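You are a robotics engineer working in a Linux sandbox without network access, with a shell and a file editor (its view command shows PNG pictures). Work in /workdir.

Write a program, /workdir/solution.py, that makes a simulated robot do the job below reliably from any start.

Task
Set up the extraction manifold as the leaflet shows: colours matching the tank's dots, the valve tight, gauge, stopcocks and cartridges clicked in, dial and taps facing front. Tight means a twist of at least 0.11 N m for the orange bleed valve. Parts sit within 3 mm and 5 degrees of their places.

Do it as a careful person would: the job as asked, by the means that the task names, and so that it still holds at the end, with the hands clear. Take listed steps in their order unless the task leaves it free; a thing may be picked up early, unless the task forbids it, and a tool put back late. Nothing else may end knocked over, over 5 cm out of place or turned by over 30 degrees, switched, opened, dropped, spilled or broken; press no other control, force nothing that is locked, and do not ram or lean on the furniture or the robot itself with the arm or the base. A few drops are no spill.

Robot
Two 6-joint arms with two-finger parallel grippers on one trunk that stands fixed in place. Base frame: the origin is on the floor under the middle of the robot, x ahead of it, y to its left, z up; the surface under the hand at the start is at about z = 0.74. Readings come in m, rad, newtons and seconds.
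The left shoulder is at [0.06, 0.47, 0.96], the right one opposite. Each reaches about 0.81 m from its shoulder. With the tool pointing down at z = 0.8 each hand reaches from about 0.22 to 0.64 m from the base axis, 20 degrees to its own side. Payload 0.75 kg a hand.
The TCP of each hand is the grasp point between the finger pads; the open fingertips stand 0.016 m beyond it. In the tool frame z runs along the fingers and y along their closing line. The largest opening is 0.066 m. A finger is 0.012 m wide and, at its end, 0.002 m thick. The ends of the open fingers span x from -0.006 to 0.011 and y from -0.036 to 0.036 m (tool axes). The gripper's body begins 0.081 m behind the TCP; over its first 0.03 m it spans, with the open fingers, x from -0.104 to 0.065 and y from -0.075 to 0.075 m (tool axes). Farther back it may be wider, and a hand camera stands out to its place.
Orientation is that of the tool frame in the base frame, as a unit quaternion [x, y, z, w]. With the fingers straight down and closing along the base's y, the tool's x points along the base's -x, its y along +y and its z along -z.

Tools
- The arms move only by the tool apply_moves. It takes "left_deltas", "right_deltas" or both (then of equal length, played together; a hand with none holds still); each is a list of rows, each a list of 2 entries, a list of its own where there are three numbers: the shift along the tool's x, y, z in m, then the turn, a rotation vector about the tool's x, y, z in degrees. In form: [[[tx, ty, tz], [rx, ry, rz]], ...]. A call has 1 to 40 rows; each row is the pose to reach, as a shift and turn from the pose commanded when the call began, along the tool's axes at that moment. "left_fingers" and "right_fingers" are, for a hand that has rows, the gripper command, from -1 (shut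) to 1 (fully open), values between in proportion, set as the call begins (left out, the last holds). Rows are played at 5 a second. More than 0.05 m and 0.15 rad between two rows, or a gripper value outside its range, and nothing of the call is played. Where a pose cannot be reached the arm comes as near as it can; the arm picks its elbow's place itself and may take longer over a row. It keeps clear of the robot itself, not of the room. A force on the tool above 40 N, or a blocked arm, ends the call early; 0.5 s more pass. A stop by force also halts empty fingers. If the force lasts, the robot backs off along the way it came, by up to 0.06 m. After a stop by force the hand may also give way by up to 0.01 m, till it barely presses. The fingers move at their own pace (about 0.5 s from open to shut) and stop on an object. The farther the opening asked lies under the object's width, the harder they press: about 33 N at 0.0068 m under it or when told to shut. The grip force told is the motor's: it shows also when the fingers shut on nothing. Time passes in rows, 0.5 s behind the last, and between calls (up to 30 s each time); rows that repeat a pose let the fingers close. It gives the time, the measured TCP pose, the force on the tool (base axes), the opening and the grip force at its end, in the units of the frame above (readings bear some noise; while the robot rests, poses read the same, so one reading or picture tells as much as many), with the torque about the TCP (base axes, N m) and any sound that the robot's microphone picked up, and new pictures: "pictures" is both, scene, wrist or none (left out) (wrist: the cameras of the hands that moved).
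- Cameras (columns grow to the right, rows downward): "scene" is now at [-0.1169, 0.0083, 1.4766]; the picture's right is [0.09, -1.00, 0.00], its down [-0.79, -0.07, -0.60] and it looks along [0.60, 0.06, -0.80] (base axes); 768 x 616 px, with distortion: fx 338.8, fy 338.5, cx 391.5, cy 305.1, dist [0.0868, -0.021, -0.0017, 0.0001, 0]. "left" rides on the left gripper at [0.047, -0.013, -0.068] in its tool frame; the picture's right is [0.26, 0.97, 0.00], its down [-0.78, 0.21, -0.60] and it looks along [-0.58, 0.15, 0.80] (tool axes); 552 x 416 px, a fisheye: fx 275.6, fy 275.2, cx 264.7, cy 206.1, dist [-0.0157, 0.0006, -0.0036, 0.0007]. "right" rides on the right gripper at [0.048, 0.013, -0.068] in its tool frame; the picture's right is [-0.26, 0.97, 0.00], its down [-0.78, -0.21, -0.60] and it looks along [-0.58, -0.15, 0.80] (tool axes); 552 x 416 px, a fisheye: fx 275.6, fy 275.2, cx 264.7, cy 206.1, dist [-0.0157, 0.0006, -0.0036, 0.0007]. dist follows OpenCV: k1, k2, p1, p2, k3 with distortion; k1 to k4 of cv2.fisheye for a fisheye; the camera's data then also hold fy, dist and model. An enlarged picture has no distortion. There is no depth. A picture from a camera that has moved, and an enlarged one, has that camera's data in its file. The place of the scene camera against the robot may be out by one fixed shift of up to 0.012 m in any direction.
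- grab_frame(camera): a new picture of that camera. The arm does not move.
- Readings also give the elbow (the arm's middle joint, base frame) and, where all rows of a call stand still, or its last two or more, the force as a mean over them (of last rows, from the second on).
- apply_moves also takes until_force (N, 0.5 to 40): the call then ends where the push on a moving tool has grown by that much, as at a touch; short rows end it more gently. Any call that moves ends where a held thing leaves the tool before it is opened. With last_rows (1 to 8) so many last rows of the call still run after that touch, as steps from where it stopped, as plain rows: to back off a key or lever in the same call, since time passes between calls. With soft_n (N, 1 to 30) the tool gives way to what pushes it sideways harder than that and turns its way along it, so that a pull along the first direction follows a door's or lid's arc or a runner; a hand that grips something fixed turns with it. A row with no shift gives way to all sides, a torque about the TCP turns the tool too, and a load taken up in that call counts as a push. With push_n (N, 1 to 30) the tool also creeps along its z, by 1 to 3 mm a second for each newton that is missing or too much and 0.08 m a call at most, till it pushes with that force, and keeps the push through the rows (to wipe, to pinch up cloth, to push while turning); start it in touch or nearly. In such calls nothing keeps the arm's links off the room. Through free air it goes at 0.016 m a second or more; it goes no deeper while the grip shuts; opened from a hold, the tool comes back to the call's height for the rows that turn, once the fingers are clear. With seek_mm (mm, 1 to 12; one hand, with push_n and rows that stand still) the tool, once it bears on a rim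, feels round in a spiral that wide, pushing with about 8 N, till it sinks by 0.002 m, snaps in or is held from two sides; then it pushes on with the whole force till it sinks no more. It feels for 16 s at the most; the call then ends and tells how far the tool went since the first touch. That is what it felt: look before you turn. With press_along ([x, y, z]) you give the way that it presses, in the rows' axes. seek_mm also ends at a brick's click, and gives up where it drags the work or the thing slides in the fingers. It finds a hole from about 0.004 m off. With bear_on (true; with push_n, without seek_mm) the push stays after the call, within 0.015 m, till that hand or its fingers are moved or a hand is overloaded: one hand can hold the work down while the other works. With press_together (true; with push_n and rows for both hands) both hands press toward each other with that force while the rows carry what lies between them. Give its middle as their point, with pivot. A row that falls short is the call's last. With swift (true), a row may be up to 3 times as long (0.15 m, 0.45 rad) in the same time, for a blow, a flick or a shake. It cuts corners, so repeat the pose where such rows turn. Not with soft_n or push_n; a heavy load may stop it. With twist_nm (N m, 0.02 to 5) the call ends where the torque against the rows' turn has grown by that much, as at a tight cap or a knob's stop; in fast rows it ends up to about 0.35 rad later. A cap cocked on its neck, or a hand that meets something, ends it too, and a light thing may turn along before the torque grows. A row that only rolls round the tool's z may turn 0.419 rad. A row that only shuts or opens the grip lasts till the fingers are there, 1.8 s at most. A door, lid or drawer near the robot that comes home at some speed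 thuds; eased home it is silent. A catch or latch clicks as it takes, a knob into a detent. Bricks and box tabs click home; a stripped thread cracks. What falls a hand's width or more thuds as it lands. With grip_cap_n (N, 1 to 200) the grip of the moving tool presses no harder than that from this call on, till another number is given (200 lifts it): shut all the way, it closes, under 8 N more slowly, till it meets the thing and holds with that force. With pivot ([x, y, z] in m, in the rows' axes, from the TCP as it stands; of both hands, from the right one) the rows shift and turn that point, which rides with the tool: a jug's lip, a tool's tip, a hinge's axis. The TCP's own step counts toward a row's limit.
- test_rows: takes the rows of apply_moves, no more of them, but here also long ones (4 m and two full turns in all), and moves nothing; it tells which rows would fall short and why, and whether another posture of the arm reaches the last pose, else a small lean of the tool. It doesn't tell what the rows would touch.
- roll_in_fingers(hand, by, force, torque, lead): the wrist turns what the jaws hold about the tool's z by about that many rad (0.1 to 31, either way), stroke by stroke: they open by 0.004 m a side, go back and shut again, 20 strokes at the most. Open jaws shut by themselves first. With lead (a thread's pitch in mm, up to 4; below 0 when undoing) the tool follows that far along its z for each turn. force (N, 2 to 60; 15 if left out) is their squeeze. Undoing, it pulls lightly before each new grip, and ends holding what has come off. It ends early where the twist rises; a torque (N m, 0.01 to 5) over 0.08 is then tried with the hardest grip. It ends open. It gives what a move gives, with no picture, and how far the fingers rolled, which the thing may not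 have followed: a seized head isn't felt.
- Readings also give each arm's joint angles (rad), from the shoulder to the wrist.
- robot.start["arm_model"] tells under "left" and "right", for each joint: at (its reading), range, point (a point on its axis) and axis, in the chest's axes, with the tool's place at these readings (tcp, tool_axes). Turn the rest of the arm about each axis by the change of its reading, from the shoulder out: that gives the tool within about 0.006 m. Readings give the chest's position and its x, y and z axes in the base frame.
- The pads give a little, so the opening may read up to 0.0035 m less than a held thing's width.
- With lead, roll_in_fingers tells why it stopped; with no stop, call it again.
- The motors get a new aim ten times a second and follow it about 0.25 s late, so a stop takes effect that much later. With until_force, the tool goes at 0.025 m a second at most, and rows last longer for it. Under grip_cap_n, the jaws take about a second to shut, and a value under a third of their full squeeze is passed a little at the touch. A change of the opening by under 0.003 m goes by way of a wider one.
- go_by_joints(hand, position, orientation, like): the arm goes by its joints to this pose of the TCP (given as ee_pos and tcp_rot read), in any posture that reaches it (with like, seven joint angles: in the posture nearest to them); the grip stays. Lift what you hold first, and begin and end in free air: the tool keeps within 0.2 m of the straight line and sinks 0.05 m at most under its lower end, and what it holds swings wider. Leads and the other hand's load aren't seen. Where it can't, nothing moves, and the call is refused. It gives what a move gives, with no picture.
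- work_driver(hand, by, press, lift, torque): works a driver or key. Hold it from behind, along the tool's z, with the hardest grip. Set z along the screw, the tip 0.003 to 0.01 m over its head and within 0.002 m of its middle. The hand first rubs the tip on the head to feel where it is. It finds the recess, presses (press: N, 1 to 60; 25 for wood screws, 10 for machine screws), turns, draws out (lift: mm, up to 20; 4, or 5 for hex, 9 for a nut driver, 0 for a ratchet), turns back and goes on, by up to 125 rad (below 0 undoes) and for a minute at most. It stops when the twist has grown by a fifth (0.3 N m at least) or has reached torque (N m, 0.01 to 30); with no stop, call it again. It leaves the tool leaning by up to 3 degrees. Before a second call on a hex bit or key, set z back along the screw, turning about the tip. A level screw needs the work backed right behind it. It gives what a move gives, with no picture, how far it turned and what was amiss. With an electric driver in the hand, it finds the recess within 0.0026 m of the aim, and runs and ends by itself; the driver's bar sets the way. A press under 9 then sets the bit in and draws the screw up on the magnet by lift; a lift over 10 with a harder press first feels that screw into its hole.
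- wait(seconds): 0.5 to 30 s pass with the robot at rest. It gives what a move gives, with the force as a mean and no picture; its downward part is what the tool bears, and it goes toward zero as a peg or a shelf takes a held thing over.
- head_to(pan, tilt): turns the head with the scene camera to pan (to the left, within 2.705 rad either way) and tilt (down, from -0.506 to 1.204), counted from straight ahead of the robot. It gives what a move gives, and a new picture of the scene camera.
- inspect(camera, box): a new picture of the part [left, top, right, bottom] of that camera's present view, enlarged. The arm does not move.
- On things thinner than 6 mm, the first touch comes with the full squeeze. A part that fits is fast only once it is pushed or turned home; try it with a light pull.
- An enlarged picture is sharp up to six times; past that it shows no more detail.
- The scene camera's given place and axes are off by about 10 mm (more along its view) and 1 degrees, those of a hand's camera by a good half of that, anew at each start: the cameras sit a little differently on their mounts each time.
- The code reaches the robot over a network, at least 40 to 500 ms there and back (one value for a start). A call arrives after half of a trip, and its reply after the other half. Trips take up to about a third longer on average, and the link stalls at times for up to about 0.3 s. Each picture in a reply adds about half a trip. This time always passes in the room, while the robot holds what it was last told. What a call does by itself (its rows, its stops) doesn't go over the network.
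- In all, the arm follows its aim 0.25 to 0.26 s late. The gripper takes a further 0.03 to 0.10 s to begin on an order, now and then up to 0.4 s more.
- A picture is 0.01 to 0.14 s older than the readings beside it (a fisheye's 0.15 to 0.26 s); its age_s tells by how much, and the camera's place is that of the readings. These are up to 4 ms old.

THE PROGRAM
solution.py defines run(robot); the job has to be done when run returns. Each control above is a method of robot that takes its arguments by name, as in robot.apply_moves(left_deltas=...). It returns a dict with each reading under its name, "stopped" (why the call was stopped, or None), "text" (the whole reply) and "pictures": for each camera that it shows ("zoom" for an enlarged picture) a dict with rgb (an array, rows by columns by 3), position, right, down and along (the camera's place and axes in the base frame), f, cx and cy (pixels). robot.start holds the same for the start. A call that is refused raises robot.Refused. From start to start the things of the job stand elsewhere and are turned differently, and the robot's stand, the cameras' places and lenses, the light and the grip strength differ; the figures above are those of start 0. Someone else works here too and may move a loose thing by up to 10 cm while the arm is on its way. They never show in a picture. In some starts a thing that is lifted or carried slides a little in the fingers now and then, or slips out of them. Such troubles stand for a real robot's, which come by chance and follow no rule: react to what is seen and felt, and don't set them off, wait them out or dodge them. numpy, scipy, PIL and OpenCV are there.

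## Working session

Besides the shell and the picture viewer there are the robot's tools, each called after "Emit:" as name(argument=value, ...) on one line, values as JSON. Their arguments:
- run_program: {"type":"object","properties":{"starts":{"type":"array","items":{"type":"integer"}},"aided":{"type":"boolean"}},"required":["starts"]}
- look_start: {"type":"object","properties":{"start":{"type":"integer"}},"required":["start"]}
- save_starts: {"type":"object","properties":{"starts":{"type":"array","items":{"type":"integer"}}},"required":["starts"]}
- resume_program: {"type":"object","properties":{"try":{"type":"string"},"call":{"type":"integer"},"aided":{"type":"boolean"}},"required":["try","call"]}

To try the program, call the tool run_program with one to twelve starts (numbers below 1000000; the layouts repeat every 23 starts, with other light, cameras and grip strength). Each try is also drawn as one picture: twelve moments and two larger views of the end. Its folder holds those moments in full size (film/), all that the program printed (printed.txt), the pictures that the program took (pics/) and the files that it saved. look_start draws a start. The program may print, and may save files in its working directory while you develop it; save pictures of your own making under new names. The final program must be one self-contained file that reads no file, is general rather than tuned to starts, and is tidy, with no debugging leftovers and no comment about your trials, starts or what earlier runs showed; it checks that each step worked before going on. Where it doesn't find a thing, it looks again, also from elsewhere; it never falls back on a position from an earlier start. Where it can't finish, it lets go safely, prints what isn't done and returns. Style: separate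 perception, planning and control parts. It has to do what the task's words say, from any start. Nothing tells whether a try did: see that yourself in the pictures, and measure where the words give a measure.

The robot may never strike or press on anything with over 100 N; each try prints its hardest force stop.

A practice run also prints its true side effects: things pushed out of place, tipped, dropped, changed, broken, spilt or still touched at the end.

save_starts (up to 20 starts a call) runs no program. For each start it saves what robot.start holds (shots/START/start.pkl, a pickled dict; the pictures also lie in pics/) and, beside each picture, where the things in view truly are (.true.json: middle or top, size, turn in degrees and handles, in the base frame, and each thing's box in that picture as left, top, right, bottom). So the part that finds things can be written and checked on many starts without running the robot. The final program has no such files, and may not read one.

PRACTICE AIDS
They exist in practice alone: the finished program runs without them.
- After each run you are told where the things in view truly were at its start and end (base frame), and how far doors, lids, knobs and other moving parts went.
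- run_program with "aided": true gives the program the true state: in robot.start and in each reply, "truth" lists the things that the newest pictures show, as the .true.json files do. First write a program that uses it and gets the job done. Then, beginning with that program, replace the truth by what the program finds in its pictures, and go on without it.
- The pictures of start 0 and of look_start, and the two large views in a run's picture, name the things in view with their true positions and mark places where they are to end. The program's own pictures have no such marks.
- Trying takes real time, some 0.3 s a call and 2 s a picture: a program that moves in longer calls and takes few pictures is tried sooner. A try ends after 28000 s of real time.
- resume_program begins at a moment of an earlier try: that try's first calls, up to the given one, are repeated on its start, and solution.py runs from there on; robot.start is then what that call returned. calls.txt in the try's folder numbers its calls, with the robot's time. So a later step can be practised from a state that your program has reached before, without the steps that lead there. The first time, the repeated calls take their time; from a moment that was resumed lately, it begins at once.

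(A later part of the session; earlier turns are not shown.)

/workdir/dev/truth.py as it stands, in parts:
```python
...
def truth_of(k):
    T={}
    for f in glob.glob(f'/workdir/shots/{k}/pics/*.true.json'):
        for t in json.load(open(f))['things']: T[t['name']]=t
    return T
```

```bash
cd /workdir && cat dev/src/h_hand.py dev/src/i_job.py; echo ------; cat dev/x3.py; echo -----; cat solution.py; cat dev/lib.py dev/truth.py dev/mont.py
```

```text
# ======================================================================================
# Control
# ======================================================================================


class Mishap(Exception):
    """A step did not work."""


class Link:
    """Passes calls to the robot and keeps the arms' readings up to date."""

    def __init__(self, robot):
        self.robot, self.arms = robot, []

    def call(self, name, **arguments):
        try:
            reply = getattr(self.robot, name)(**arguments)
        except self.robot.Refused as refusal:
            raise Mishap(f'the robot refused: {refusal}') from None
        for arm in self.arms:
            if f'{arm.side}_ee_pos' in reply:
                arm.read(reply)
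        return reply


class Hand:
    """Moves one arm.

    A joint follows its command only once that leads it by enough to overcome weight and friction. The lead is learnt,
    and a pose is met exactly by a last stroke in which every joint turns.
    """

    ROW_SHIFT, ROW_TURN = 0.04, 0.13
    LEAST = np.array([6, 8, 9, 11, 12, 10]) * 1e-3
    SCATTER = spread(0.25, 0.13)
    UNSURE = np.diag(np.tile([1.0, 3.5, 2.5, 1.5, 2.0, 1.0], 2) * 1e-3) ** 2

    def __init__(self, link, arm):
        self.link, self.arm, self.side, self.chain = link, arm, arm.side, arm.chain
        self.command, self.exact = arm.angles.copy(), False
        self.learnt, self.doubt = np.zeros(12), self.UNSURE.copy()
        self.habit = np.ones(6)

    def lead(self, q, way):
        """By how much the commands must lead joints that arrive at these angles turning this way (-1, 0 or 1 each)."""
        points, _, tool = self.chain.links(q)
        lever = math.hypot(*(0.3 * points[2] + 0.5 * points[3] + 0.2 * tool[:3, 3] - points[1])[:2])
        weight = 1e-3 * np.array([0, -3 - 45 * lever, -7, 0, -1, 0]) + self.learnt[:6]
        friction = 1e-3 * np.array([2.6, 3 + 40 * lever, 8, 3.5, 4, 3]) + self.learnt[6:]
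        return weight + way * friction

    def way_to(self, q):
        return np.sign(q - self.arm.angles) * (np.abs(q - self.arm.angles) > self.LEAST / 4)

    def stroke(self, q):
        """A short move through free air to these joint readings."""
        before, way = self.arm.angles, self.way_to(q)
        command = q + self.lead(q, way)
        T = self.chain.forward(command)
        reply = self.link.call('go_by_joints', hand=self.side, position=T[:3, 3].tolist(),
                               orientation=Rotation.from_matrix(T[:3, :3]).as_quat().tolist(),
                               like=np.insert(command, 2, 0.0).tolist())
        self.command, self.exact = command, not reply['stopped']
        turned = way * (self.arm.angles - before) > self.LEAST / 2
        if self.exact and turned.any() and np.abs(q - self.arm.angles).max() < 0.04:
            slope = np.hstack([np.eye(6), np.diag(way)])[turned]
            back = np.linalg.inv(self.chain.jacobian(q))[turned]
            noise = back @ self.SCATTER @ back.T
            gain = self.doubt @ slope.T @ np.linalg.inv(slope @ self.doubt @ slope.T + noise)
            self.learnt += gain @ (q - self.arm.angles)[turned]
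            self.doubt += 0.002 * self.UNSURE - gain @ slope @ self.doubt
        return reply

    def run_up(self, goal, start):
        """The start, moved where needed so that every joint turns well on the way to the goal."""
        self.habit = np.where(np.abs(goal - start) > self.LEAST / 2, np.sign(goal - start), self.habit)
        return goal - self.habit * np.maximum(np.abs(goal - start), 1.5 * self.LEAST)

    def angles_for(self, T):
        q = self.arm.angles_for(T)
        if np.min(self.chain.room(q)) < 0.005:
            raise Mishap('it is out of reach')
        return q

    def arrive(self, T, back):
        """Bring the tool exactly to a pose nearby, by a run-up that begins so far back."""
        goal = self.angles_for(T)
        self.stroke(self.run_up(goal, self.angles_for(shifted(T, back))))
        self.stroke(goal)

    def play(self, commands, **options):
        """One call through these joint commands."""
        origin = self.chain.forward(self.command)
        steps = [step_between(origin, self.chain.forward(q)) for q in commands]
        rows = [[step[:3].tolist(), (step[3:] / DEG).tolist()] for step in steps]
        reply = self.link.call('apply_moves', **{f'{self.side}_deltas': rows}, **options)
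        self.command = commands[-1].copy()
        if reply['stopped'] or 'push_n' in options:
            self.command, self.exact = self.arm.angles.copy(), False
        return reply

    def rows_through(self, aims, pace=1.0):
        """Joint commands, one for each row, that go through the aims."""
        commands = [self.command]
        for aim in aims:
            count = 1
            while True:
                rows = np.linspace(commands[-1], aim, count + 1)
                poses = [self.chain.forward(row) for row in rows]
                size = max(max(norm(s[:3]) / self.ROW_SHIFT, norm(s[3:]) / self.ROW_TURN)
                           for s in map(step_between, poses, poses[1:])) / pace
                if size <= 1:
                    break
                count = max(count + 1, math.ceil(count * size))
            commands += list(rows[1:])
        return commands[1:]

    def follow(self, path, pace=1.0, rest=0, **options):
        """Take the joint readings through the path."""
        aims, q = [], self.arm.angles
        for goal in path:
            way = np.sign(goal - q) * (np.abs(goal - q) > self.LEAST / 4)
            if not aims and np.abs(q + self.lead(q, way) - self.command).max() > 0.015:
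                aims.append(q + self.lead(q, 0.7 * way))
            aims.append(goal + self.lead(goal, way))
            q = goal
        travel = min(1.0, norm(q - self.arm.angles) / 1.5)
        self.doubt = (1 - travel) * self.doubt + travel * self.UNSURE / 2
        commands = self.rows_through(aims, pace)
        commands += commands[-1:] * rest
        for k in range(0, len(commands), 30):
            reply = self.play(commands[k:k + 30], **options)
            if reply['stopped']:
                break
        return reply

    def line(self, T, spacing=12 * MM):
        """Joint angles along the straight way from the tool's pose to this one."""
        here = self.arm.tool.world
        step = step_between(here, T)
        count = max(1, math.ceil(max(norm(step[:3]) / spacing, norm(step[3:]) / 0.1)))
        return self.angles_for(np.array([nudged(here, step * k / count) for k in range(1, count + 1)]))

    def press(self, force, **options):
        """Let the robot creep straight down until it presses with the force."""
        along = -self.arm.tool.world[2, :3]
        return self.play([self.command] * 3, push_n=force, press_along=along.tolist(), **options)

    def fingers(self, opening):
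        return {f'{self.side}_fingers': float(np.clip(2 * opening / WIDEST - 1, -1, 1))}

    def grip(self, opening, **options):
        return self.play([self.command] * 3, **self.fingers(opening), **options)


# ======================================================================================
# The job
# ======================================================================================


class Job:
    ORDER = ('valve', 'gauge', 'rack', 'tube', 'lid', 'stopcock', 'cartridge')
    CLICKING = ('gauge', 'stopcock', 'cartridge')
    HOVER, WATCH = 2.5 * MM, 14 * MM

    def __init__(self, robot):
        self.link = Link(robot)
        self.world = World(self.link)
        self.planner = Planner(self.world)
        self.hands = {side: Hand(self.link, arm) for side, arm in self.world.arms.items()}
        self.parked = set()

    # Moving about

    def travel(self, side, T, load=None, **options):
        hand = self.hands[side]
        self.park(*(other for other in SIDES if other != side))
        self.parked.discard(side)
        if not hand.exact:
            hand.stroke(hand.arm.angles)
        path = self.planner.way(side, hand.angles_for(T), load)
        if path is None:
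            raise Mishap('no free way was found')
        reply = hand.follow(path, **options)
        if reply['stopped']:
            raise Mishap(reply['stopped'])

    def rest_pose(self, side):
        return pose([0.27, 0.42 * SIDES[side], 1.03], leaning(0, 0.15))

    def park(self, *sides):
        for side in sides:
            if side not in self.parked:
                hand = self.hands[side]
                goal = hand.angles_for(self.rest_pose(side))
                hand.follow(self.planner.way(side, goal) or [goal])
                self.parked.add(side)

    # Getting to know the room

    def prepare(self):
        for side, hand in self.hands.items():
            hand.stroke(hand.arm.angles)
            self.park(side)
        picture = self.link.call('head_to', pan=0.0, tilt=0.88)['pictures']['scene']
        self.world.put(self.world.camera, camera_pose(picture), spread((7, 7, 12), 0.7))
        self.survey()
        for side, hand in self.hands.items():
            for opening in (16 * MM, WIDEST):
                hand.grip(opening)
                self.world.study_fingers(side)
            self.calibrate(side)

    def calibrate(self, side):
        world, s = self.world, SIDES[side]
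        near = [world.parts['rack', None], world.parts['lid', None]] if s > 0 else [world.tray]
        near = [thing for thing in near if thing.found] or [world.tank]
        tank = world.tank.world[:3, 3]
        for targets, point, distance, heading, lean in (
                ([world.tank], tank + [0, s * 0.05, 0.09], 0.25, -0.6, 0.6),
                ([world.tank], tank + [0, s * 0.1, 0.09], 0.22, -1.3, 0.5),
                (near, near[0].world[:3, 3] + EZ * 0.07, 0.23, 0.2, 0.3)):
            arm = world.arms[side]
            for more in (0, 0.15, 0.3, 0.45):
                R = leaning(s * heading, lean + more)
                T = pose(point - R @ (arm.camera.local[:3, 3] + unit([-0.12, 0, 1]) * distance), R)
                if arm.chain.room(arm.angles_for(T)) > 0.08:
                    self.travel(side, T, rest=1)
                    fit = world.study(targets, [side])
                    fit.keep() if fit.support(targets[0])[0] > 0.5 else fit.undo()
                    break

    # Taking and placing

    def neighbours(self, part, aim):
        middle = aim.mean(0)
        return [thing for thing in self.world.things(part) if thing.shape.traceable
                and thing.shape.distance(apply(inv(thing.world), middle[None]))[0] < 0.06 and thing in (self.world.tank, self.world.tray)]

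    def take(self, part, leg):
        world, hand, back = self.world, self.hands[leg.side], leg.taking.back
        planned = part.world @ leg.grasp
        watch = shifted(planned, back + EZ * 20 * MM)
        if hand.chain.room(hand.arm.angles_for(watch)) < 0.02:
            watch = shifted(planned, back)
        self.travel(leg.side, watch, rest=1, **hand.fingers(leg.taking.opening))
        fit = world.study([part] + self.neighbours(part, part.points()), [leg.side], part.points(), 15 * MM)
        if fit.support(part)[0] < 0.3:
            fit.undo()
            raise Mishap('it is not seen where it was')
        fit.keep()
        hand.arrive(part.world @ leg.grasp, back)
        hand.grip(0)
        if abs(hand.arm.width + 1.2 * MM - leg.width) > 2.5 * MM:
            raise Mishap('the fingers did not shut on it')
        world.belief.attach(part, hand.arm.tool)
        hand.follow(hand.line(shifted(hand.arm.tool.world, EZ * Planner.LIFT)))

    def bring(self, part, leg):
        """Carry the part until it hovers exactly over its target. Gives the target's pose, as it is learnt."""
        world, hand, kind = self.world, self.hands[leg.side], part.kind
        carrier = world.carrier(part)[0] if leg.final else world.table
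        local = inv(carrier.world) @ leg.target
        depth, rise = (kind.depth, kind.rise) if leg.final else (0, 30 * MM)

        def tool_at(height):
            return shifted(carrier.world @ local, EZ * height) @ inv(part.local)

        def look(doubt):
            world.belief.doubt(part, doubt, 1.0)
            mouth = apply(carrier.world @ local, [[0, 0, depth], [0, 0, depth - 8 * MM]])
            fit = world.study([part] + [carrier] * leg.final, [leg.side] + ['scene'] * leg.final, np.vstack([part.points(), mouth]))
            if fit.support(part)[0] < 0.3:
                fit.undo()
                raise Mishap('it is not seen in the fingers')
            fit.keep()

        self.travel(leg.side, tool_at(rise), part)
        if rise > depth + self.WATCH + 20 * MM:
            hand.follow(hand.line(tool_at(depth + self.WATCH + 10 * MM)))
        hand.arrive(tool_at(depth + self.WATCH), EZ * 10 * MM)
        look(spread(2, 4))
        for attempt in range(4):
            hand.arrive(tool_at(depth + self.HOVER), EZ * 10 * MM)
            if attempt == 0 and leg.final:
                look(spread(0.2, 0.3))
            miss = (inv(carrier.world @ local) @ part.world)[:3, 3]
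            if norm(miss[:2]) < 0.5 * MM:
                break
        return tool_at

    def lower(self, hand, tool_at):
        """Let the part down until it bears lightly; gives how high it then is."""
        def height():
            return hand.arm.tool.world[2, 3] - tool_at(0)[2, 3]

        aim = height()
        while aim > -6 * MM and height() - aim < 1.3 * MM:
            aim = max(aim - 12 * MM, 1.5 * MM) if aim > 3.5 * MM else aim - 1.6 * MM
            hand.follow([hand.angles_for(tool_at(aim))])
        return height()

    def let_go(self, part, leg):
        world, hand = self.world, self.hands[leg.side]
        world.belief.attach(part, None)
        access = self.planner.access(leg.side, hand.arm.tool.world, leg.width, Obstacles(world.things(part)), Obstacles([part]))
        access = access or Access(leg.width + 6 * MM, EZ * Planner.BACK, 0)
        hand.grip(access.opening)
        hand.follow(hand.line(shifted(hand.arm.tool.world, access.back)), rest=1)
        world.belief.doubt(part, spread(1, 1.5), 1.0)
        if leg.final:
            targets = [part, world.carrier(part)[0]]
        else:
            targets = [part]
            rest = part.world.copy()
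            rest[:3, :3] = rot(np.cross(rest[:3, :3] @ leg.target[2, :3], EZ)) @ rest[:3, :3]
            rest[2, 3] = leg.target[2, 3]
        fit = world.study(targets, [leg.side, 'scene'], part.points())
        if fit.support(part)[0] < 0.3:
            fit.undo()
            raise Mishap('it did not stay where it was put')
        fit.keep()

    def move(self, part):
        leg = self.planner.leg(part)
        if leg is None:
            raise Mishap('no way to grasp and place it was found')
        hand = self.hands[leg.side]
        self.take(part, leg)
        tool_at = self.bring(part, leg)
        if not leg.final:
            self.lower(hand, tool_at)
        elif part.kind.name in self.CLICKING:
            if 'snap' not in hand.press(9, seek_mm=2.5)['text']:
                raise Mishap('it did not click')
        elif part.kind.name == 'valve':
            self.screw(part, hand, tool_at)
        elif self.lower(hand, tool_at) > 2.5 * MM:
            raise Mishap('it did not go down')
        self.let_go(part, leg)
        part.seated = leg.final
------
"""Development harness: logging, overlays, truth-based survey, state dumps."""
exec(open('/workdir/dev/lib.py').read())
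import re,traceback
def log(*a):
    with open('log.txt','a') as f: print(*a,file=f)
class D: n=0; truth=None; shots=0; reply=None; tag=''; views=[]; job=None; t=0; dumps=True
_call=Link.call
def call(s,name,**kw):
    try: r=_call(s,name,**kw)
    finally: D.n+=1
    D.reply=r; D.t=r.get('t',D.t)
    if r.get('truth'): D.truth=r['truth']
    extra=[l for l in r['text'].split('\n') if re.search('heard|went since|stopped|short|amiss|rolled',l)]
    if extra: log('   call',D.n,name,extra)
    return r
Link.call=call
def truth_pose(t,part):
    R=rot_z((t['yaw']+90)*DEG)@rot_y(-t['tilt']*DEG*(t['tilt']>20)); return pose(np.array(t['centre'])-R@part.shape.middle,R)
def part_of(w,name):
    ws=name.split(); col={v:k for k,v in COLOURS.items()}.get(ws[0]); return w.parts.get((ws[-1],col))
def err(part):
    for t in D.truth or []:
        if part_of(D.job.world,t['name']) is part:
            return 'err %s tilt %s/%.0f'%(((apply(part.world,part.shape.middle)-t['centre'])/MM).round(1),t['tilt'],angle_between(part.world[:3,2],EZ)/DEG)
    return ''
_study=World.study
def study(s,targets,cameras,*a,**k):
    t0=time.process_time(); before=targets[0].local.copy(); f=_study(s,targets,cameras,*a,**k)
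    for v,tg in f.sightings:
        cv2.imwrite('v%03d_%s.jpg'%(D.shots,targets[0].name.replace(' ','_')),draw(v,tg,s.scenery(),f)); D.shots+=1
        if D.keep_views: pickle.dump(dict(image=(v.image*255).round().astype(np.uint8),f=v.f,centre=v.centre,cam=v.camera.world,things={t.name:t.world for t in s.things()},targets=[getattr(t,'name',None) for t in tg],body={h:[b.world for b in a.body] for h,a in s.arms.items()}),open('view%03d.pkl'%(D.shots-1),'wb'))
    log('  study v%d'%(D.shots-len(f.sightings)),'+'.join(c[0] for c in cameras),*[t.name+' '+','.join('%.2f/%d'%f.support(t,v) for v,_ in f.sightings) for t in targets[:3]],*['f %.2f'%np.mean([f.support(t)[0] for t in s.arms[c].fingers]) for c in cameras if c!='scene'],'sur %.1f'%f.surprise(),'moved',d6(step_between(before,targets[0].local)).round(1),err(targets[0]) if isinstance(targets[0],Part) else '','%.1fs'%(time.process_time()-t0))
    return f
D.keep_views=True
_sf=World.study_fingers
def sf(s,side):
    a=s.arms[side]; b=a.camera.local.copy(); f=_sf(s,side); v=f.sightings[0][0]
    cv2.imwrite('v%03d_fingers.jpg'%D.shots,draw(v,a.fingers,a.fingers,f)); D.shots+=1
    log('  fingers v%d'%(D.shots-1),side,'w %.1f'%(a.width/MM),*['%.2f/%d'%f.support(t) for t in a.fingers],'sur %.1f'%f.surprise(),d6(step_between(b,a.camera.local)).round(1)); return f
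World.study_fingers=sf
World.study=study
_leg=Planner.leg
def leg(s,part,*a,**k):
    t0=time.process_time(); l=_leg(s,part,*a,**k)
    if l is None: log('PLAN',part.name,'none'); return l
    R=l.grasp[:3,:3]; tl=lambda T:'%.0f@%.0f'%(angle_between(T[:3,2],-EZ)/DEG,math.atan2(T[1,1],T[0,1])/DEG-90)
    log('PLAN call',D.n,'t %.0f'%D.t,part.name,l.side,'final' if l.final else 'to %s'%l.target[:3,3].round(3),'h %.0f'%(apply(l.grasp,FINGERTIP-EZ*Kind.DEPTH)[2]/MM),'lean %.0f'%(math.atan2(-R[2,0],-R[2,2])/DEG),'pick',tl(part.world@l.grasp),'put',tl(l.target@l.grasp),'gap %.1f'%((l.taking.opening-l.width)/2/MM),'%.1fs'%(time.process_time()-t0))
    return l
Planner.leg=leg
_lower=Job.lower
def lower(s,hand,tool_at,*a):
    n=D.n; h=_lower(s,hand,tool_at,*a); log('  lower %.1f calls %d'%(h/MM,D.n-n),'off',((hand.arm.tool.world-tool_at(0))[:3,3]/MM).round(1)); return h
Job.lower=lower
_bring=Job.bring
def bring(s,part,leg,*a):
    n=D.n; f=_bring(s,part,leg,*a); a=s.hands[leg.side].arm
    log('  hover',d6(step_between(f(0)@part.local,part.world)).round(1),'inhand',d6(step_between(inv(leg.grasp),part.local)).round(1),'w %.1f'%(a.width/MM),'calls',D.n-n); return f
Job.bring=bring
def truth_survey(s):
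    w=s.world; s.link.call('grab_frame',camera='scene')
    for t in D.truth:
        p=part_of(w,t['name']); w.put(p,truth_pose(t,p),spread((1.5,1.5,.5),(1,1,1.5)) if t['tilt']==0 else spread(3,(5,5,25) if t['tilt']>20 else 6))
    tubes=[w.parts['tube',c] for c in COLOURS]; R=tubes[0].world[:3,:3]; o=np.mean([t.world[:3,3] for t in tubes],0)-R@[TUBE_ROW*MM,0,0]; o[2]=0.75
    w.put(w.tray,pose(o,R),spread((2,2,.2),(.1,.1,1))); w.put(w.tank,pose([o[0]+0.02,o[1]+0.325,TABLE_TOP]),spread((10,10,.2),(.1,.1,3))); w.back.found=True
    w.table_front=o[0]-0.23; w.put(w.mat,pose([o[0]+0.02,o[1]+0.325+0.32,0.75]),spread(1,1))
    small=[p for p in w.parts.values() if not p.kind.bulky and p.world[2,2]>0.9]
    for tg in ([w.tray]+small,[w.tank],[w.parts['rack',None]],[w.parts['lid',None]]): w.study(tg,['scene']).keep()
def dump(job,name):
    robot=job.link.robot; job.link.robot=None
    try: pickle.dump((job,D.n),open(name,'wb'))
    finally: job.link.robot=robot
    log('DUMP',name,'call',D.n)
def load(robot,name):
    job,D.n=pickle.load(open(name,'rb')); job.link.robot=robot; D.job=job; D.truth=robot.start.get('truth'); return job
def say(tag,h):
    r=D.reply; log(tag,'F',r.get(h+'_ft_force'),'w',r.get(h+'_gripper_width'),'g',r.get(h+'_grasp_force'),'tq',r.get(h+'_wrist_torque'))
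-----
import sys; sys.path.insert(0,'/workdir/dev')
from x3 import *
Job.survey=truth_survey
def run(robot):
    j=D.job=Job(robot); P=j.world.parts
    try:
        j.prepare(); dump(j,'prep.pkl')
        for key in [('gauge',None),('rack',None)]+[('tube',c) for c in COLOURS]+[('lid',None)]+[('stopcock',c) for c in COLOURS]+[('cartridge',c) for c in COLOURS]:
            for k in range(3):
                if not P[key].seated: j.move(P[key])
            dump(j,'%s%s.pkl'%(key[0],key[1] or ''))
    except Exception: log(traceback.format_exc())
import glob,os,sys,pickle,time,json
_src=''.join(open(f).read() for f in sorted(glob.glob('/workdir/dev/src/*.py')))
open('/tmp/_lib_all.py','w').write(_src)
exec(compile(_src,'/tmp/_lib_all.py','exec'))
sys.path.insert(0,'/workdir/dev')
from mont import mont
np.set_printoptions(suppress=True,linewidth=170,precision=4)
def campose(p): return pose(p['position'],Rotation.from_matrix(np.array([p['right'],p['down'],p['along']]).T).as_matrix())
def rpose(r,s): return pose(r[s+'_ee_pos'],Rotation.from_quat(r[s+'_tcp_rot']).as_matrix())
def d6(v): return np.r_[v[:3]/MM,v[3:]/DEG].round(2)
def draw(view,targets,things,fit=None,s=1,spacing=5):
    im=np.ascontiguousarray((view.image[:,:,::-1]*255).astype(np.uint8))
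    if s!=1: im=cv2.resize(im,None,fx=s,fy=s,interpolation=cv2.INTER_CUBIC)
    e=None
    if fit is not None:
        for x in fit.edges:
            if x.view is view: e=x
    if e is None: e=Edges(view,targets,things,spacing); ok=np.ones(len(e),bool)
    else: ok=e.matched
    px=e.pixels
    if len(e): 
        for k,t in enumerate(e.targets):
            m=e.owner==k; px[m]=view.project(apply(t.world,e.own[m]))
    for p,o in zip(px,ok):
        cv2.circle(im,tuple((((p+0.5)*s-0.5)*16).round().astype(int)),18,(255,0,255) if o else (255,255,0),-1,cv2.LINE_AA,4)
    return im
import json,glob
def truth_of(k):
    T={}
    for f in glob.glob(f'/workdir/shots/{k}/pics/*.true.json'):
        for t in json.load(open(f))['things']: T[t['name']]=t
    return T
#!/usr/bin/env python3
"""mont.py out cols height files... : montage"""
import sys, cv2, numpy as np, os
def mont(ims, cols, h, labels=None):
    out=[]
    for k,im in enumerate(ims):
        s=h/im.shape[0]
        im=cv2.resize(im,None,fx=s,fy=s,interpolation=cv2.INTER_AREA if s<1 else cv2.INTER_CUBIC)
        im=np.ascontiguousarray(im)
        if labels: cv2.putText(im,labels[k],(3,14),0,0.45,(0,0,0),3); cv2.putText(im,labels[k],(3,14),0,0.45,(0,255,255),1)
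        out.append(im)
    rows=[np.hstack([o[:h] if o.shape[0]>=h else np.pad(o,((0,h-o.shape[0]),(0,0),(0,0))) for o in out[i:i+cols]]) for i in range(0,len(out),cols)]
    w=max(r.shape[1] for r in rows)
    return np.vstack([np.pad(r,((0,0),(0,w-r.shape[1]),(0,0))) for r in rows])
if __name__=='__main__':
    fs=sys.argv[4:]
    cv2.imwrite(sys.argv[1],mont([cv2.imread(f) for f in fs],int(sys.argv[2]),int(sys.argv[3]),[os.path.basename(f)[:-4] for f in fs]))
```

View /workdir/start0/pics/000_scene.png

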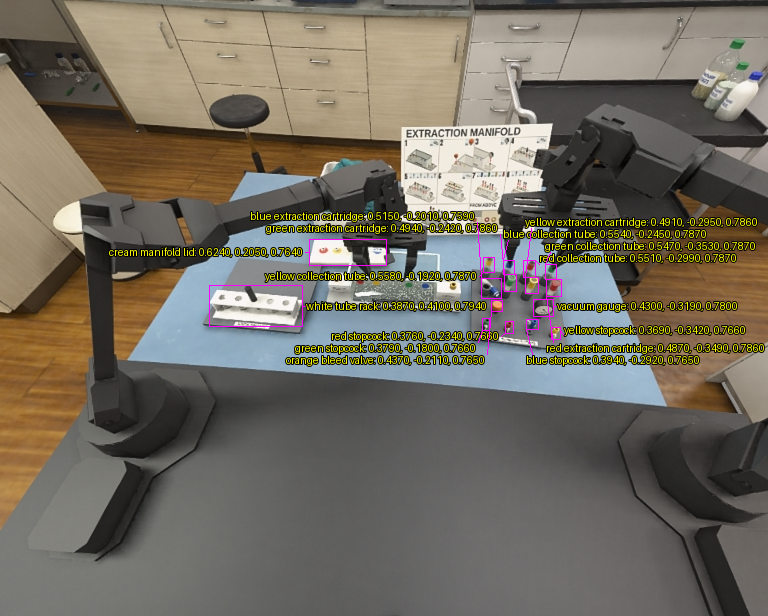

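```bash
cd /workdir/runs/018_start1 && cat log.txt && ls && python3 /workdir/dev/mont.py /tmp/m.jpg 2 600 v000*.jpg v032*.jpg v001*.jpg v031*.jpg
```

```text
  study v0 s tray 0.70/282 valve 0.96/26 gauge 0.83/71 sur 7.4 moved [-4.   0.3  0.   0.2 -0.1  1. ]  1.1s
  study v1 s tank 0.86/419 sur 10.0 moved [20.5  5.4 -0.3  0.   0.4  0.2]  0.5s
  study v2 s rack 0.91/150 sur 1.8 moved [ 0.7  0.7 -0.2  0.2 -1.1  0.2] err [ 0.2 -0.5 -0.2] tilt 0/1 0.3s
  study v3 s lid 0.77/235 sur 2.2 moved [-2.1 -0.1 -4.3 -1.1  8.5 -0.7] err [ 1.2  0.2 -4.6] tilt 7/9 0.4s
  fingers v4 left w 15.5 1.00/12 1.00/29 sur 1.1 [-2.6  0.6 -3.2  0.3  0.  -0.2]
  fingers v5 left w 65.9 1.00/18 1.00/18 sur 1.0 [-0.2  0.4 -1.8  0.   0.1 -0.1]
  study v6 l tank 0.98/245 f 0.83 sur 1.7 moved [-0.1  0.   0.  -0.  -0.   0. ]  0.5s
  study v7 l tank 0.85/248 f 0.81 sur 2.3 moved [-0.2 -0.   0.   0.  -0.   0. ]  0.3s
  study v8 l rack 0.96/124 lid 0.73/89 f 0.65 sur 2.0 moved [-0.2 -0.2 -0.2 -0.1  0.2  0.1] err [ 0.1 -0.4 -0.4] tilt 0/1 0.2s
  fingers v9 right w 15.8 1.00/34 1.00/20 sur 2.0 [-4.4 -4.8  3.7  0.1 -0.2  0.2]
  fingers v10 right w 66.0 0.87/15 1.00/15 sur 1.5 [ 0.2 -0.5  1.9 -0.1 -0.2 -0.1]
  study v11 r tank 0.66/263 f 0.72 sur 1.8 moved [-0.1 -0.   0.   0.  -0.   0. ]  0.5s
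  study v12 r tank 0.65/271 f 0.64 sur 2.3 moved [ 0.1  0.  -0.  -0.  -0.  -0. ]  0.4s
  study v13 r tray 0.48/171 f 0.57 sur 3.7 moved [ 0.1 -0.1 -0.1 -0.   0.   0. ]  0.2s
DUMP prep.pkl call 31
PLAN call 31 t 50 gauge right final h 44 lean 10 pick 10@90 put 10@90 gap 7.0 0.1s
  study v14 r gauge 0.78/97 tray 0.27/15 f 0.97 sur 1.9 moved [ 0.1  0.   0.1 -0.  -0.3  0.1] err [-0.1  0.2 -0.1] tilt 0/0 0.4s
  study v15 r+s gauge 0.90/87,0.82/55 tank 0.73/125,0.82/236 f 0.97 sur 2.8 moved [ 0.3 -0.7 -0.4 -0.5 -0.4 -0.3] err [ 0.6  0.2 -1.6] tilt 0/0 1.0s
  study v17 r+s gauge 0.87/83,0.81/54 tank 0.74/86,0.81/233 f 0.94 sur 2.3 moved [ 0.1 -0.1  0.  -0.1 -0.1 -0.1] err [ 1.1 -0.5 -1.8] tilt 0/0 0.6s
  hover [ 0.3 -0.3 13.5 -0.2 -0.2 -0. ] inhand [ 0.6 -0.7  0.5 -0.6 -0.6 -0.3] w 19.1 calls 11
   call 49 apply_moves ['the right tool went since the first touch: [0.0, -0.0003, -0.0009]', 'heard: snap', 'stopped in row 3 (right hand): it sank and bears again, or is held from two sides; the commanded pose is now the measured one']
  study v19 r+s gauge 0.80/84,0.80/66 tank 0.42/48,0.83/216 f 1.00 sur 3.0 moved [-0.6  0.1  0.9 -0.   0.5  0. ] err [ 0.7 -0.  -1.7] tilt 0/1 1.0s
DUMP gauge.pkl call 53
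PLAN call 53 t 82 rack left to [0.348 0.04  0.74 ] h 76 lean -0 pick 1@-47 put 0@-30 gap 7.0 0.7s
  study v21 l rack 0.94/108 f 0.96 sur 1.5 moved [-0.1 -0.  -0.  -0.   0.1  0. ] err [ 0.1 -0.3 -0.3] tilt 0/1 0.2s
  study v22 l rack 0.99/79 f 0.92 sur 0.5 moved [-0.5 -0.  -0.6  0.1  0.   0.2] err [ 2.6  0.1 -1.6] tilt 1/0 0.3s
  hover [ 0.4  0.2  2.8  0.3 -0.1 -0. ] inhand [-0.2  0.2  0.   0.1 -0.   0. ] w 14.8 calls 8
  lower 0.9 calls 2 off [ 0.5 -0.8  0.9]
  study v23 l+s rack 0.99/101,1.00/183 f 0.91 sur 2.8 moved [ 1.2  0.5 -1.9 -0.2 -0.6 -0.1] err [ 0.4  0.3 -1. ] tilt 0/1 0.7s
PLAN call 74 t 113 rack right final h 76 lean 20 pick 20@60 put 20@45 gap 7.0 0.0s
  study v25 r rack 0.96/111 f 0.74 sur 1.3 moved [-0.1  0.  -0.2  0.   0.  -0. ] err [ 0.5  0.3 -1.2] tilt 0/1 0.2s
  study v26 r+s rack 0.88/105,0.88/162 tank 0.55/65,0.95/275 f 0.68 sur 2.5 moved [-1.  -2.  -0.  -0.  -0.1 -0. ] err [ 2.2 -0.4 -2.2] tilt 0/1 0.9s
  study v28 r+s rack 0.86/105,0.88/161 tank 0.53/72,0.94/278 f 0.71 sur 3.1 moved [-0.   0.  -0.1  0.1  0.   0. ] err [ 1.2  0.1 -2.9] tilt 0/1 0.6s
  hover [  0.8  -0.4 100.2   0.    0.   -0.4] inhand [ 0.1  0.2  0.4  0.2 -0.1  0. ] w 15.0 calls 15
  lower 1.9 calls 10 off [-0.2 -0.2  1.9]
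  study v30 r+s rack 0.81/98,0.78/178 tank 0.62/218,0.88/365 f 0.57 sur 5.0 moved [ 0.   0.  -4.2  0.1 -0.2  0. ] err [ 1.1 -0.2 -2.6] tilt 0/0 0.7s
DUMP rack.pkl call 111
PLAN call 111 t 162 red tube right final h 68 lean 10 pick 10@-0 put 10@-270 gap 7.0 0.7s
  study v32 r red tube 0.09/69 tray 0.44/72 f 0.48 sur 3.9 moved [-0.8  0.4  0.6 -0.2 -0.  -0. ] err [ 1.  -0.4  0.8] tilt 0/0 0.2s
Traceback (most recent call last):
  File "solution.py", line 10, in run
    if not P[key].seated: j.move(P[key])
                          ~~~~~~^^^^^^^^
  File "/tmp/_lib_all.py", line 1665, in move
    self.take(part, leg)
    ~~~~~~~~~^^^^^^^^^^^
  File "/tmp/_lib_all.py", line 1586, in take
    raise Mishap('it is not seen where it was')
x3.Mishap: it is not seen where it was

calls.txt
film
film.png
gauge.pkl
log.txt
pics
prep.pkl
printed.txt
rack.pkl
solution.py
v000_tray.jpg
v001_tank.jpg
v002_rack.jpg
v003_lid.jpg
v004_fingers.jpg
v005_fingers.jpg
v006_tank.jpg
v007_tank.jpg
v008_rack.jpg
v009_fingers.jpg
v010_fingers.jpg
v011_tank.jpg
v012_tank.jpg
v013_tray.jpg
v014_gauge.jpg
v015_gauge.jpg
v016_gauge.jpg
v017_gauge.jpg
v018_gauge.jpg
v019_gauge.jpg
v020_gauge.jpg
v021_rack.jpg
v022_rack.jpg
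v023_rack.jpg
v024_rack.jpg
v025_rack.jpg
v026_rack.jpg
v027_rack.jpg
v028_rack.jpg
v029_rack.jpg
v030_rack.jpg
v031_rack.jpg
v032_red_tube.jpg
view000.pkl
view001.pkl
view002.pkl
view003.pkl
view006.pkl
view007.pkl
view008.pkl
view011.pkl
view012.pkl
view013.pkl
view014.pkl
view015.pkl
view016.pkl
view017.pkl
view018.pkl
view019.pkl
view020.pkl
view021.pkl
view022.pkl
view023.pkl
view024.pkl
view025.pkl
view026.pkl
view027.pkl
view028.pkl
view029.pkl
view030.pkl
view031.pkl
view032.pkl
```

View /tmp/m.jpg

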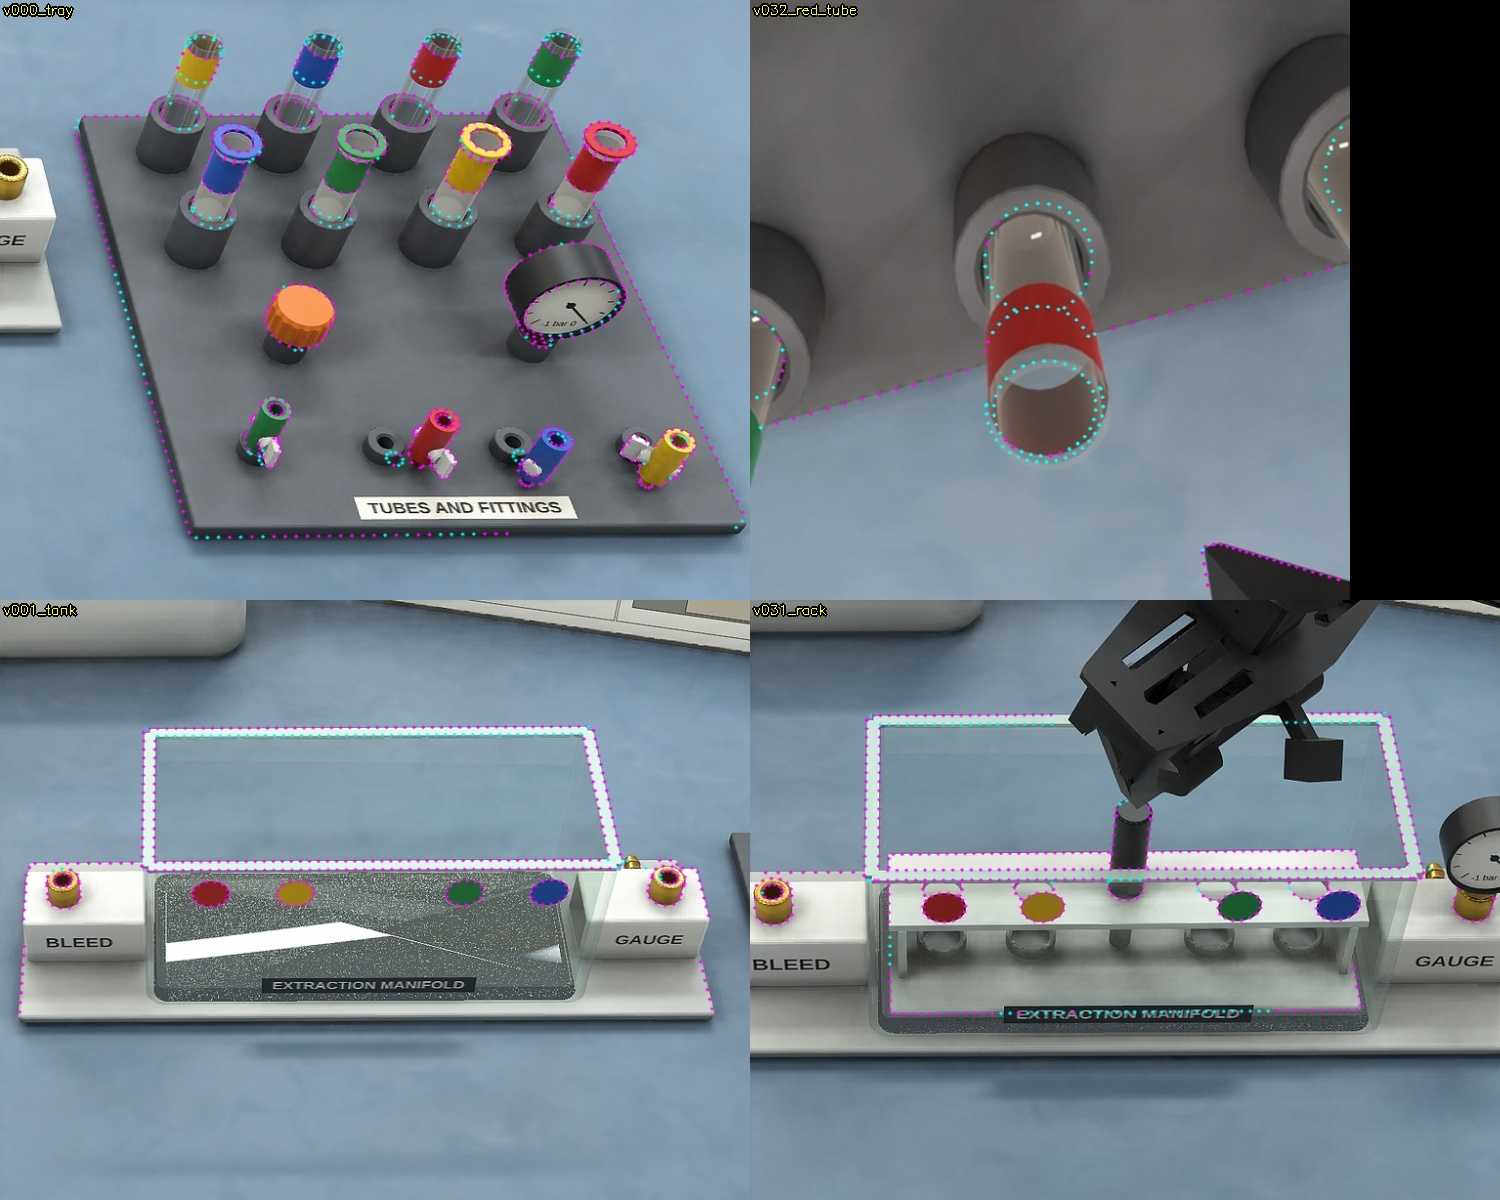

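```bash
cd /workdir/dev && cat P.json | tr -d '\n ' ; echo; python3 - <<'E'
import sys; sys.path.insert(0,'/workdir/dev')
from truth import *
T=truth_of(1)
for n,t in T.items(): print({k:v for k,v in t.items() if k!='box'})
E
ls /workdir/runs/*/view*.pkl | wc -l; for d in /workdir/runs/*; do echo $d $(ls $d/pics 2>/dev/null| grep -c png); done
```

```text
{"bx":55.51950567057827,"by":182.6066731545584,"bz":6.29661060299901,"kx":18.771648754287394,"ky0":116.30812426134652,"ky1":179.8420180734823,"kz":38.56021179643886,"py":159.12910801393642,"pr":8.422918713859003,"pz":51.158017907515685,"pb":4.603604740314346,"rx":50.25425847994472,"ry":115.72725231504654,"rz":111.26946471643633,"rw":5.870750580719171,"rh":0.0020717354821520066,"dx":50.96970207278658,"dz":95.20226254930397,"dr":8.940293178826504,"d1":41.34708504162801,"d2":82.70744800812703,"lby":55,"lbz0":14,"lbz1":26,"lx":53.02004083407764,"ly":118.44717501300488,"lz0":4,"lz1":13.172857497633677,"ldr":13.543133691397381,"lpr":6.0005127157182505,"lpz":20.37020726570597,"lpb":2.947417383562207,"lkr":10.844852809152089,"lkz0":22.307797615214568,"lkz1":40.46286459415955,"lsr":7.839884386490655,"ax":40.965616774124314,"ay":107.02651213539536,"az":0.35126507906074556,"tx":22.103971396533883,"ty":106.83642643414598,"tz0":34.155680847545106,"tz1":38.053478877048725,"hr":8.78701552083873,"apr":7.770396448796619,"apz":86.09077787270915,"wy":100,"wx":19,"s_r":5.977931893178103,"s_z0":7,"s_z1":31.555388006218966,"s_tr":2.5,"s_b":3.1194931453822163,"s_cz":15.583257437611342,"s_cr":3.7801937361708813,"s_c0":7.839786154303871,"s_c1":6.73199275576409,"s_f":14.922247365903827,"s_fh":5.7339473398726675,"s_fw":1.294809148848616,"c_r":7.887215961728052,"c_b0":46.6833663139384,"c_b1":66.69006711073393,"c_f0":70.95098776808777,"c_f1":72.54849745271852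,"c_fr":10.391776706328013,"c_fb":6.681620725670208,"c_z0":9,"c_tr":2.5,"c_wr":7.8101914369760514,"t_r":8.018522860433977,"t_b0":52.51804662221991,"t_b1":67.03547863464875,"g_r":21.019272732663204,"g_z":40.291280156026886,"g_f":11.023817359037253,"g_k":7.823652960621665,"g_dr":18.62478727587627,"g_sr":4,"g_nr":6,"g_n0":12,"g_n1":18,"v_r":12.899595206640493,"v_z0":17.74793854927262,"v_z1":23.499422480444228,"v_tr":12.833789726288426,"v_sr":4,"v_nr":7,"v_n0":12,"yx":116.03126987031811,"yy":114.88654321512522,"h_t":89.26728523369144,"h_c":29.094752944006398,"h_g":-30.43404199400829,"h_s":-87.81448390549285,"h_y1":27,"h_y2":81,"h_r":13,"h_b":8.18240644895159,"h_z":28.030215454786354,"hs_r":7,"hs_z":8.345074779493507,"hs_b":3.391249683710725,"hg_r":8,"hg_z":15.121987095905299,"hg_b":8.34161788861513,"ylx":-115.55461451133652,"ylw":5.618676807537938,"yly":45.458737899595874}
{'name': 'white tube rack', 'centre': [0.417, 0.304, 0.794], 'size': [0.212, 0.082, 0.088], 'yaw': 88.0, 'tilt': 0, 'foot_top_z': [0.75, 0.838]}
{'name': 'cream manifold lid', 'centre': [0.644, 0.28, 0.769], 'size': [0.236, 0.106, 0.045], 'yaw': -91.0, 'tilt': 7, 'foot_top_z': [0.738, 0.8]}
{'name': 'red collection tube', 'centre': [0.583, -0.447, 0.787], 'size': [0.016, 0.016, 0.075], 'yaw': -90.0, 'tilt': 0, 'foot_top_z': [0.75, 0.825]}
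{'name': 'yellow collection tube', 'centre': [0.583, -0.339, 0.787], 'size': [0.016, 0.016, 0.075], 'yaw': -90.0, 'tilt': 0, 'foot_top_z': [0.75, 0.825]}
{'name': 'green collection tube', 'centre': [0.583, -0.501, 0.787], 'size': [0.016, 0.016, 0.075], 'yaw': -90.0, 'tilt': 0, 'foot_top_z': [0.75, 0.825]}
{'name': 'blue collection tube', 'centre': [0.583, -0.393, 0.787], 'size': [0.016, 0.016, 0.075], 'yaw': -90.0, 'tilt': 0, 'foot_top_z': [0.75, 0.825]}
{'name': 'red stopcock', 'centre': [0.398, -0.408, 0.765], 'size': [0.012, 0.022, 0.031], 'yaw': -76.0, 'tilt': 0, 'foot_top_z': [0.75, 0.781]}
{'name': 'red extraction cartridge', 'centre': [0.523, -0.501, 0.786], 'size': [0.021, 0.021, 0.072], 'yaw': -90.0, 'tilt': 0, 'foot_top_z': [0.75, 0.822]}
{'name': 'yellow stopcock', 'centre': [0.394, -0.497, 0.765], 'size': [0.012, 0.022, 0.031], 'yaw': 140.0, 'tilt': 0, 'foot_top_z': [0.75, 0.781]}
{'name': 'yellow extraction cartridge', 'centre': [0.523, -0.447, 0.786], 'size': [0.021, 0.021, 0.072], 'yaw': -90.0, 'tilt': 0, 'foot_top_z': [0.75, 0.822]}
{'name': 'green stopcock', 'centre': [0.404, -0.339, 0.766], 'size': [0.012, 0.022, 0.031], 'yaw': -90.0, 'tilt': 0, 'foot_top_z': [0.75, 0.781]}
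{'name': 'green extraction cartridge', 'centre': [0.523, -0.393, 0.786], 'size': [0.021, 0.021, 0.072], 'yaw': -90.0, 'tilt': 0, 'foot_top_z': [0.75, 0.822]}
{'name': 'blue stopcock', 'centre': [0.394, -0.453, 0.765], 'size': [0.012, 0.022, 0.031], 'yaw': 33.0, 'tilt': 0, 'foot_top_z': [0.75, 0.781]}
{'name': 'blue extraction cartridge', 'centre': [0.523, -0.339, 0.786], 'size': [0.021, 0.021, 0.072], 'yaw': -90.0, 'tilt': 0, 'foot_top_z': [0.75, 0.822]}
{'name': 'vacuum gauge', 'centre': [0.464, -0.474, 0.78], 'size': [0.042, 0.02, 0.06], 'yaw': -90.0, 'tilt': 0, 'foot_top_z': [0.75, 0.81]}
{'name': 'orange bleed valve', 'centre': [0.464, -0.366, 0.765], 'size': [0.026, 0.026, 0.03], 'yaw': -90.0, 'tilt': 0, 'foot_top_z': [0.75, 0.78]}
58
/workdir/runs/002_start0 9
/workdir/runs/003_start0 9
/workdir/runs/004_start0 21
/workdir/runs/005_start0 52
/workdir/runs/006_start0 27
/workdir/runs/007_start0 45
/workdir/runs/008_start0 26
/workdir/runs/009_start0 3
/workdir/runs/009_start1 3
/workdir/runs/010_start0 25
/workdir/runs/011_start0 36
/workdir/runs/012_start0 0
/workdir/runs/013_start0 0
/workdir/runs/014_start0 3
/workdir/runs/014_start2 3
/workdir/runs/014_start5 3
/workdir/runs/015_start0 0
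/workdir/runs/016_start0 5
/workdir/runs/017_start1 31
/workdir/runs/018_start1 38
```

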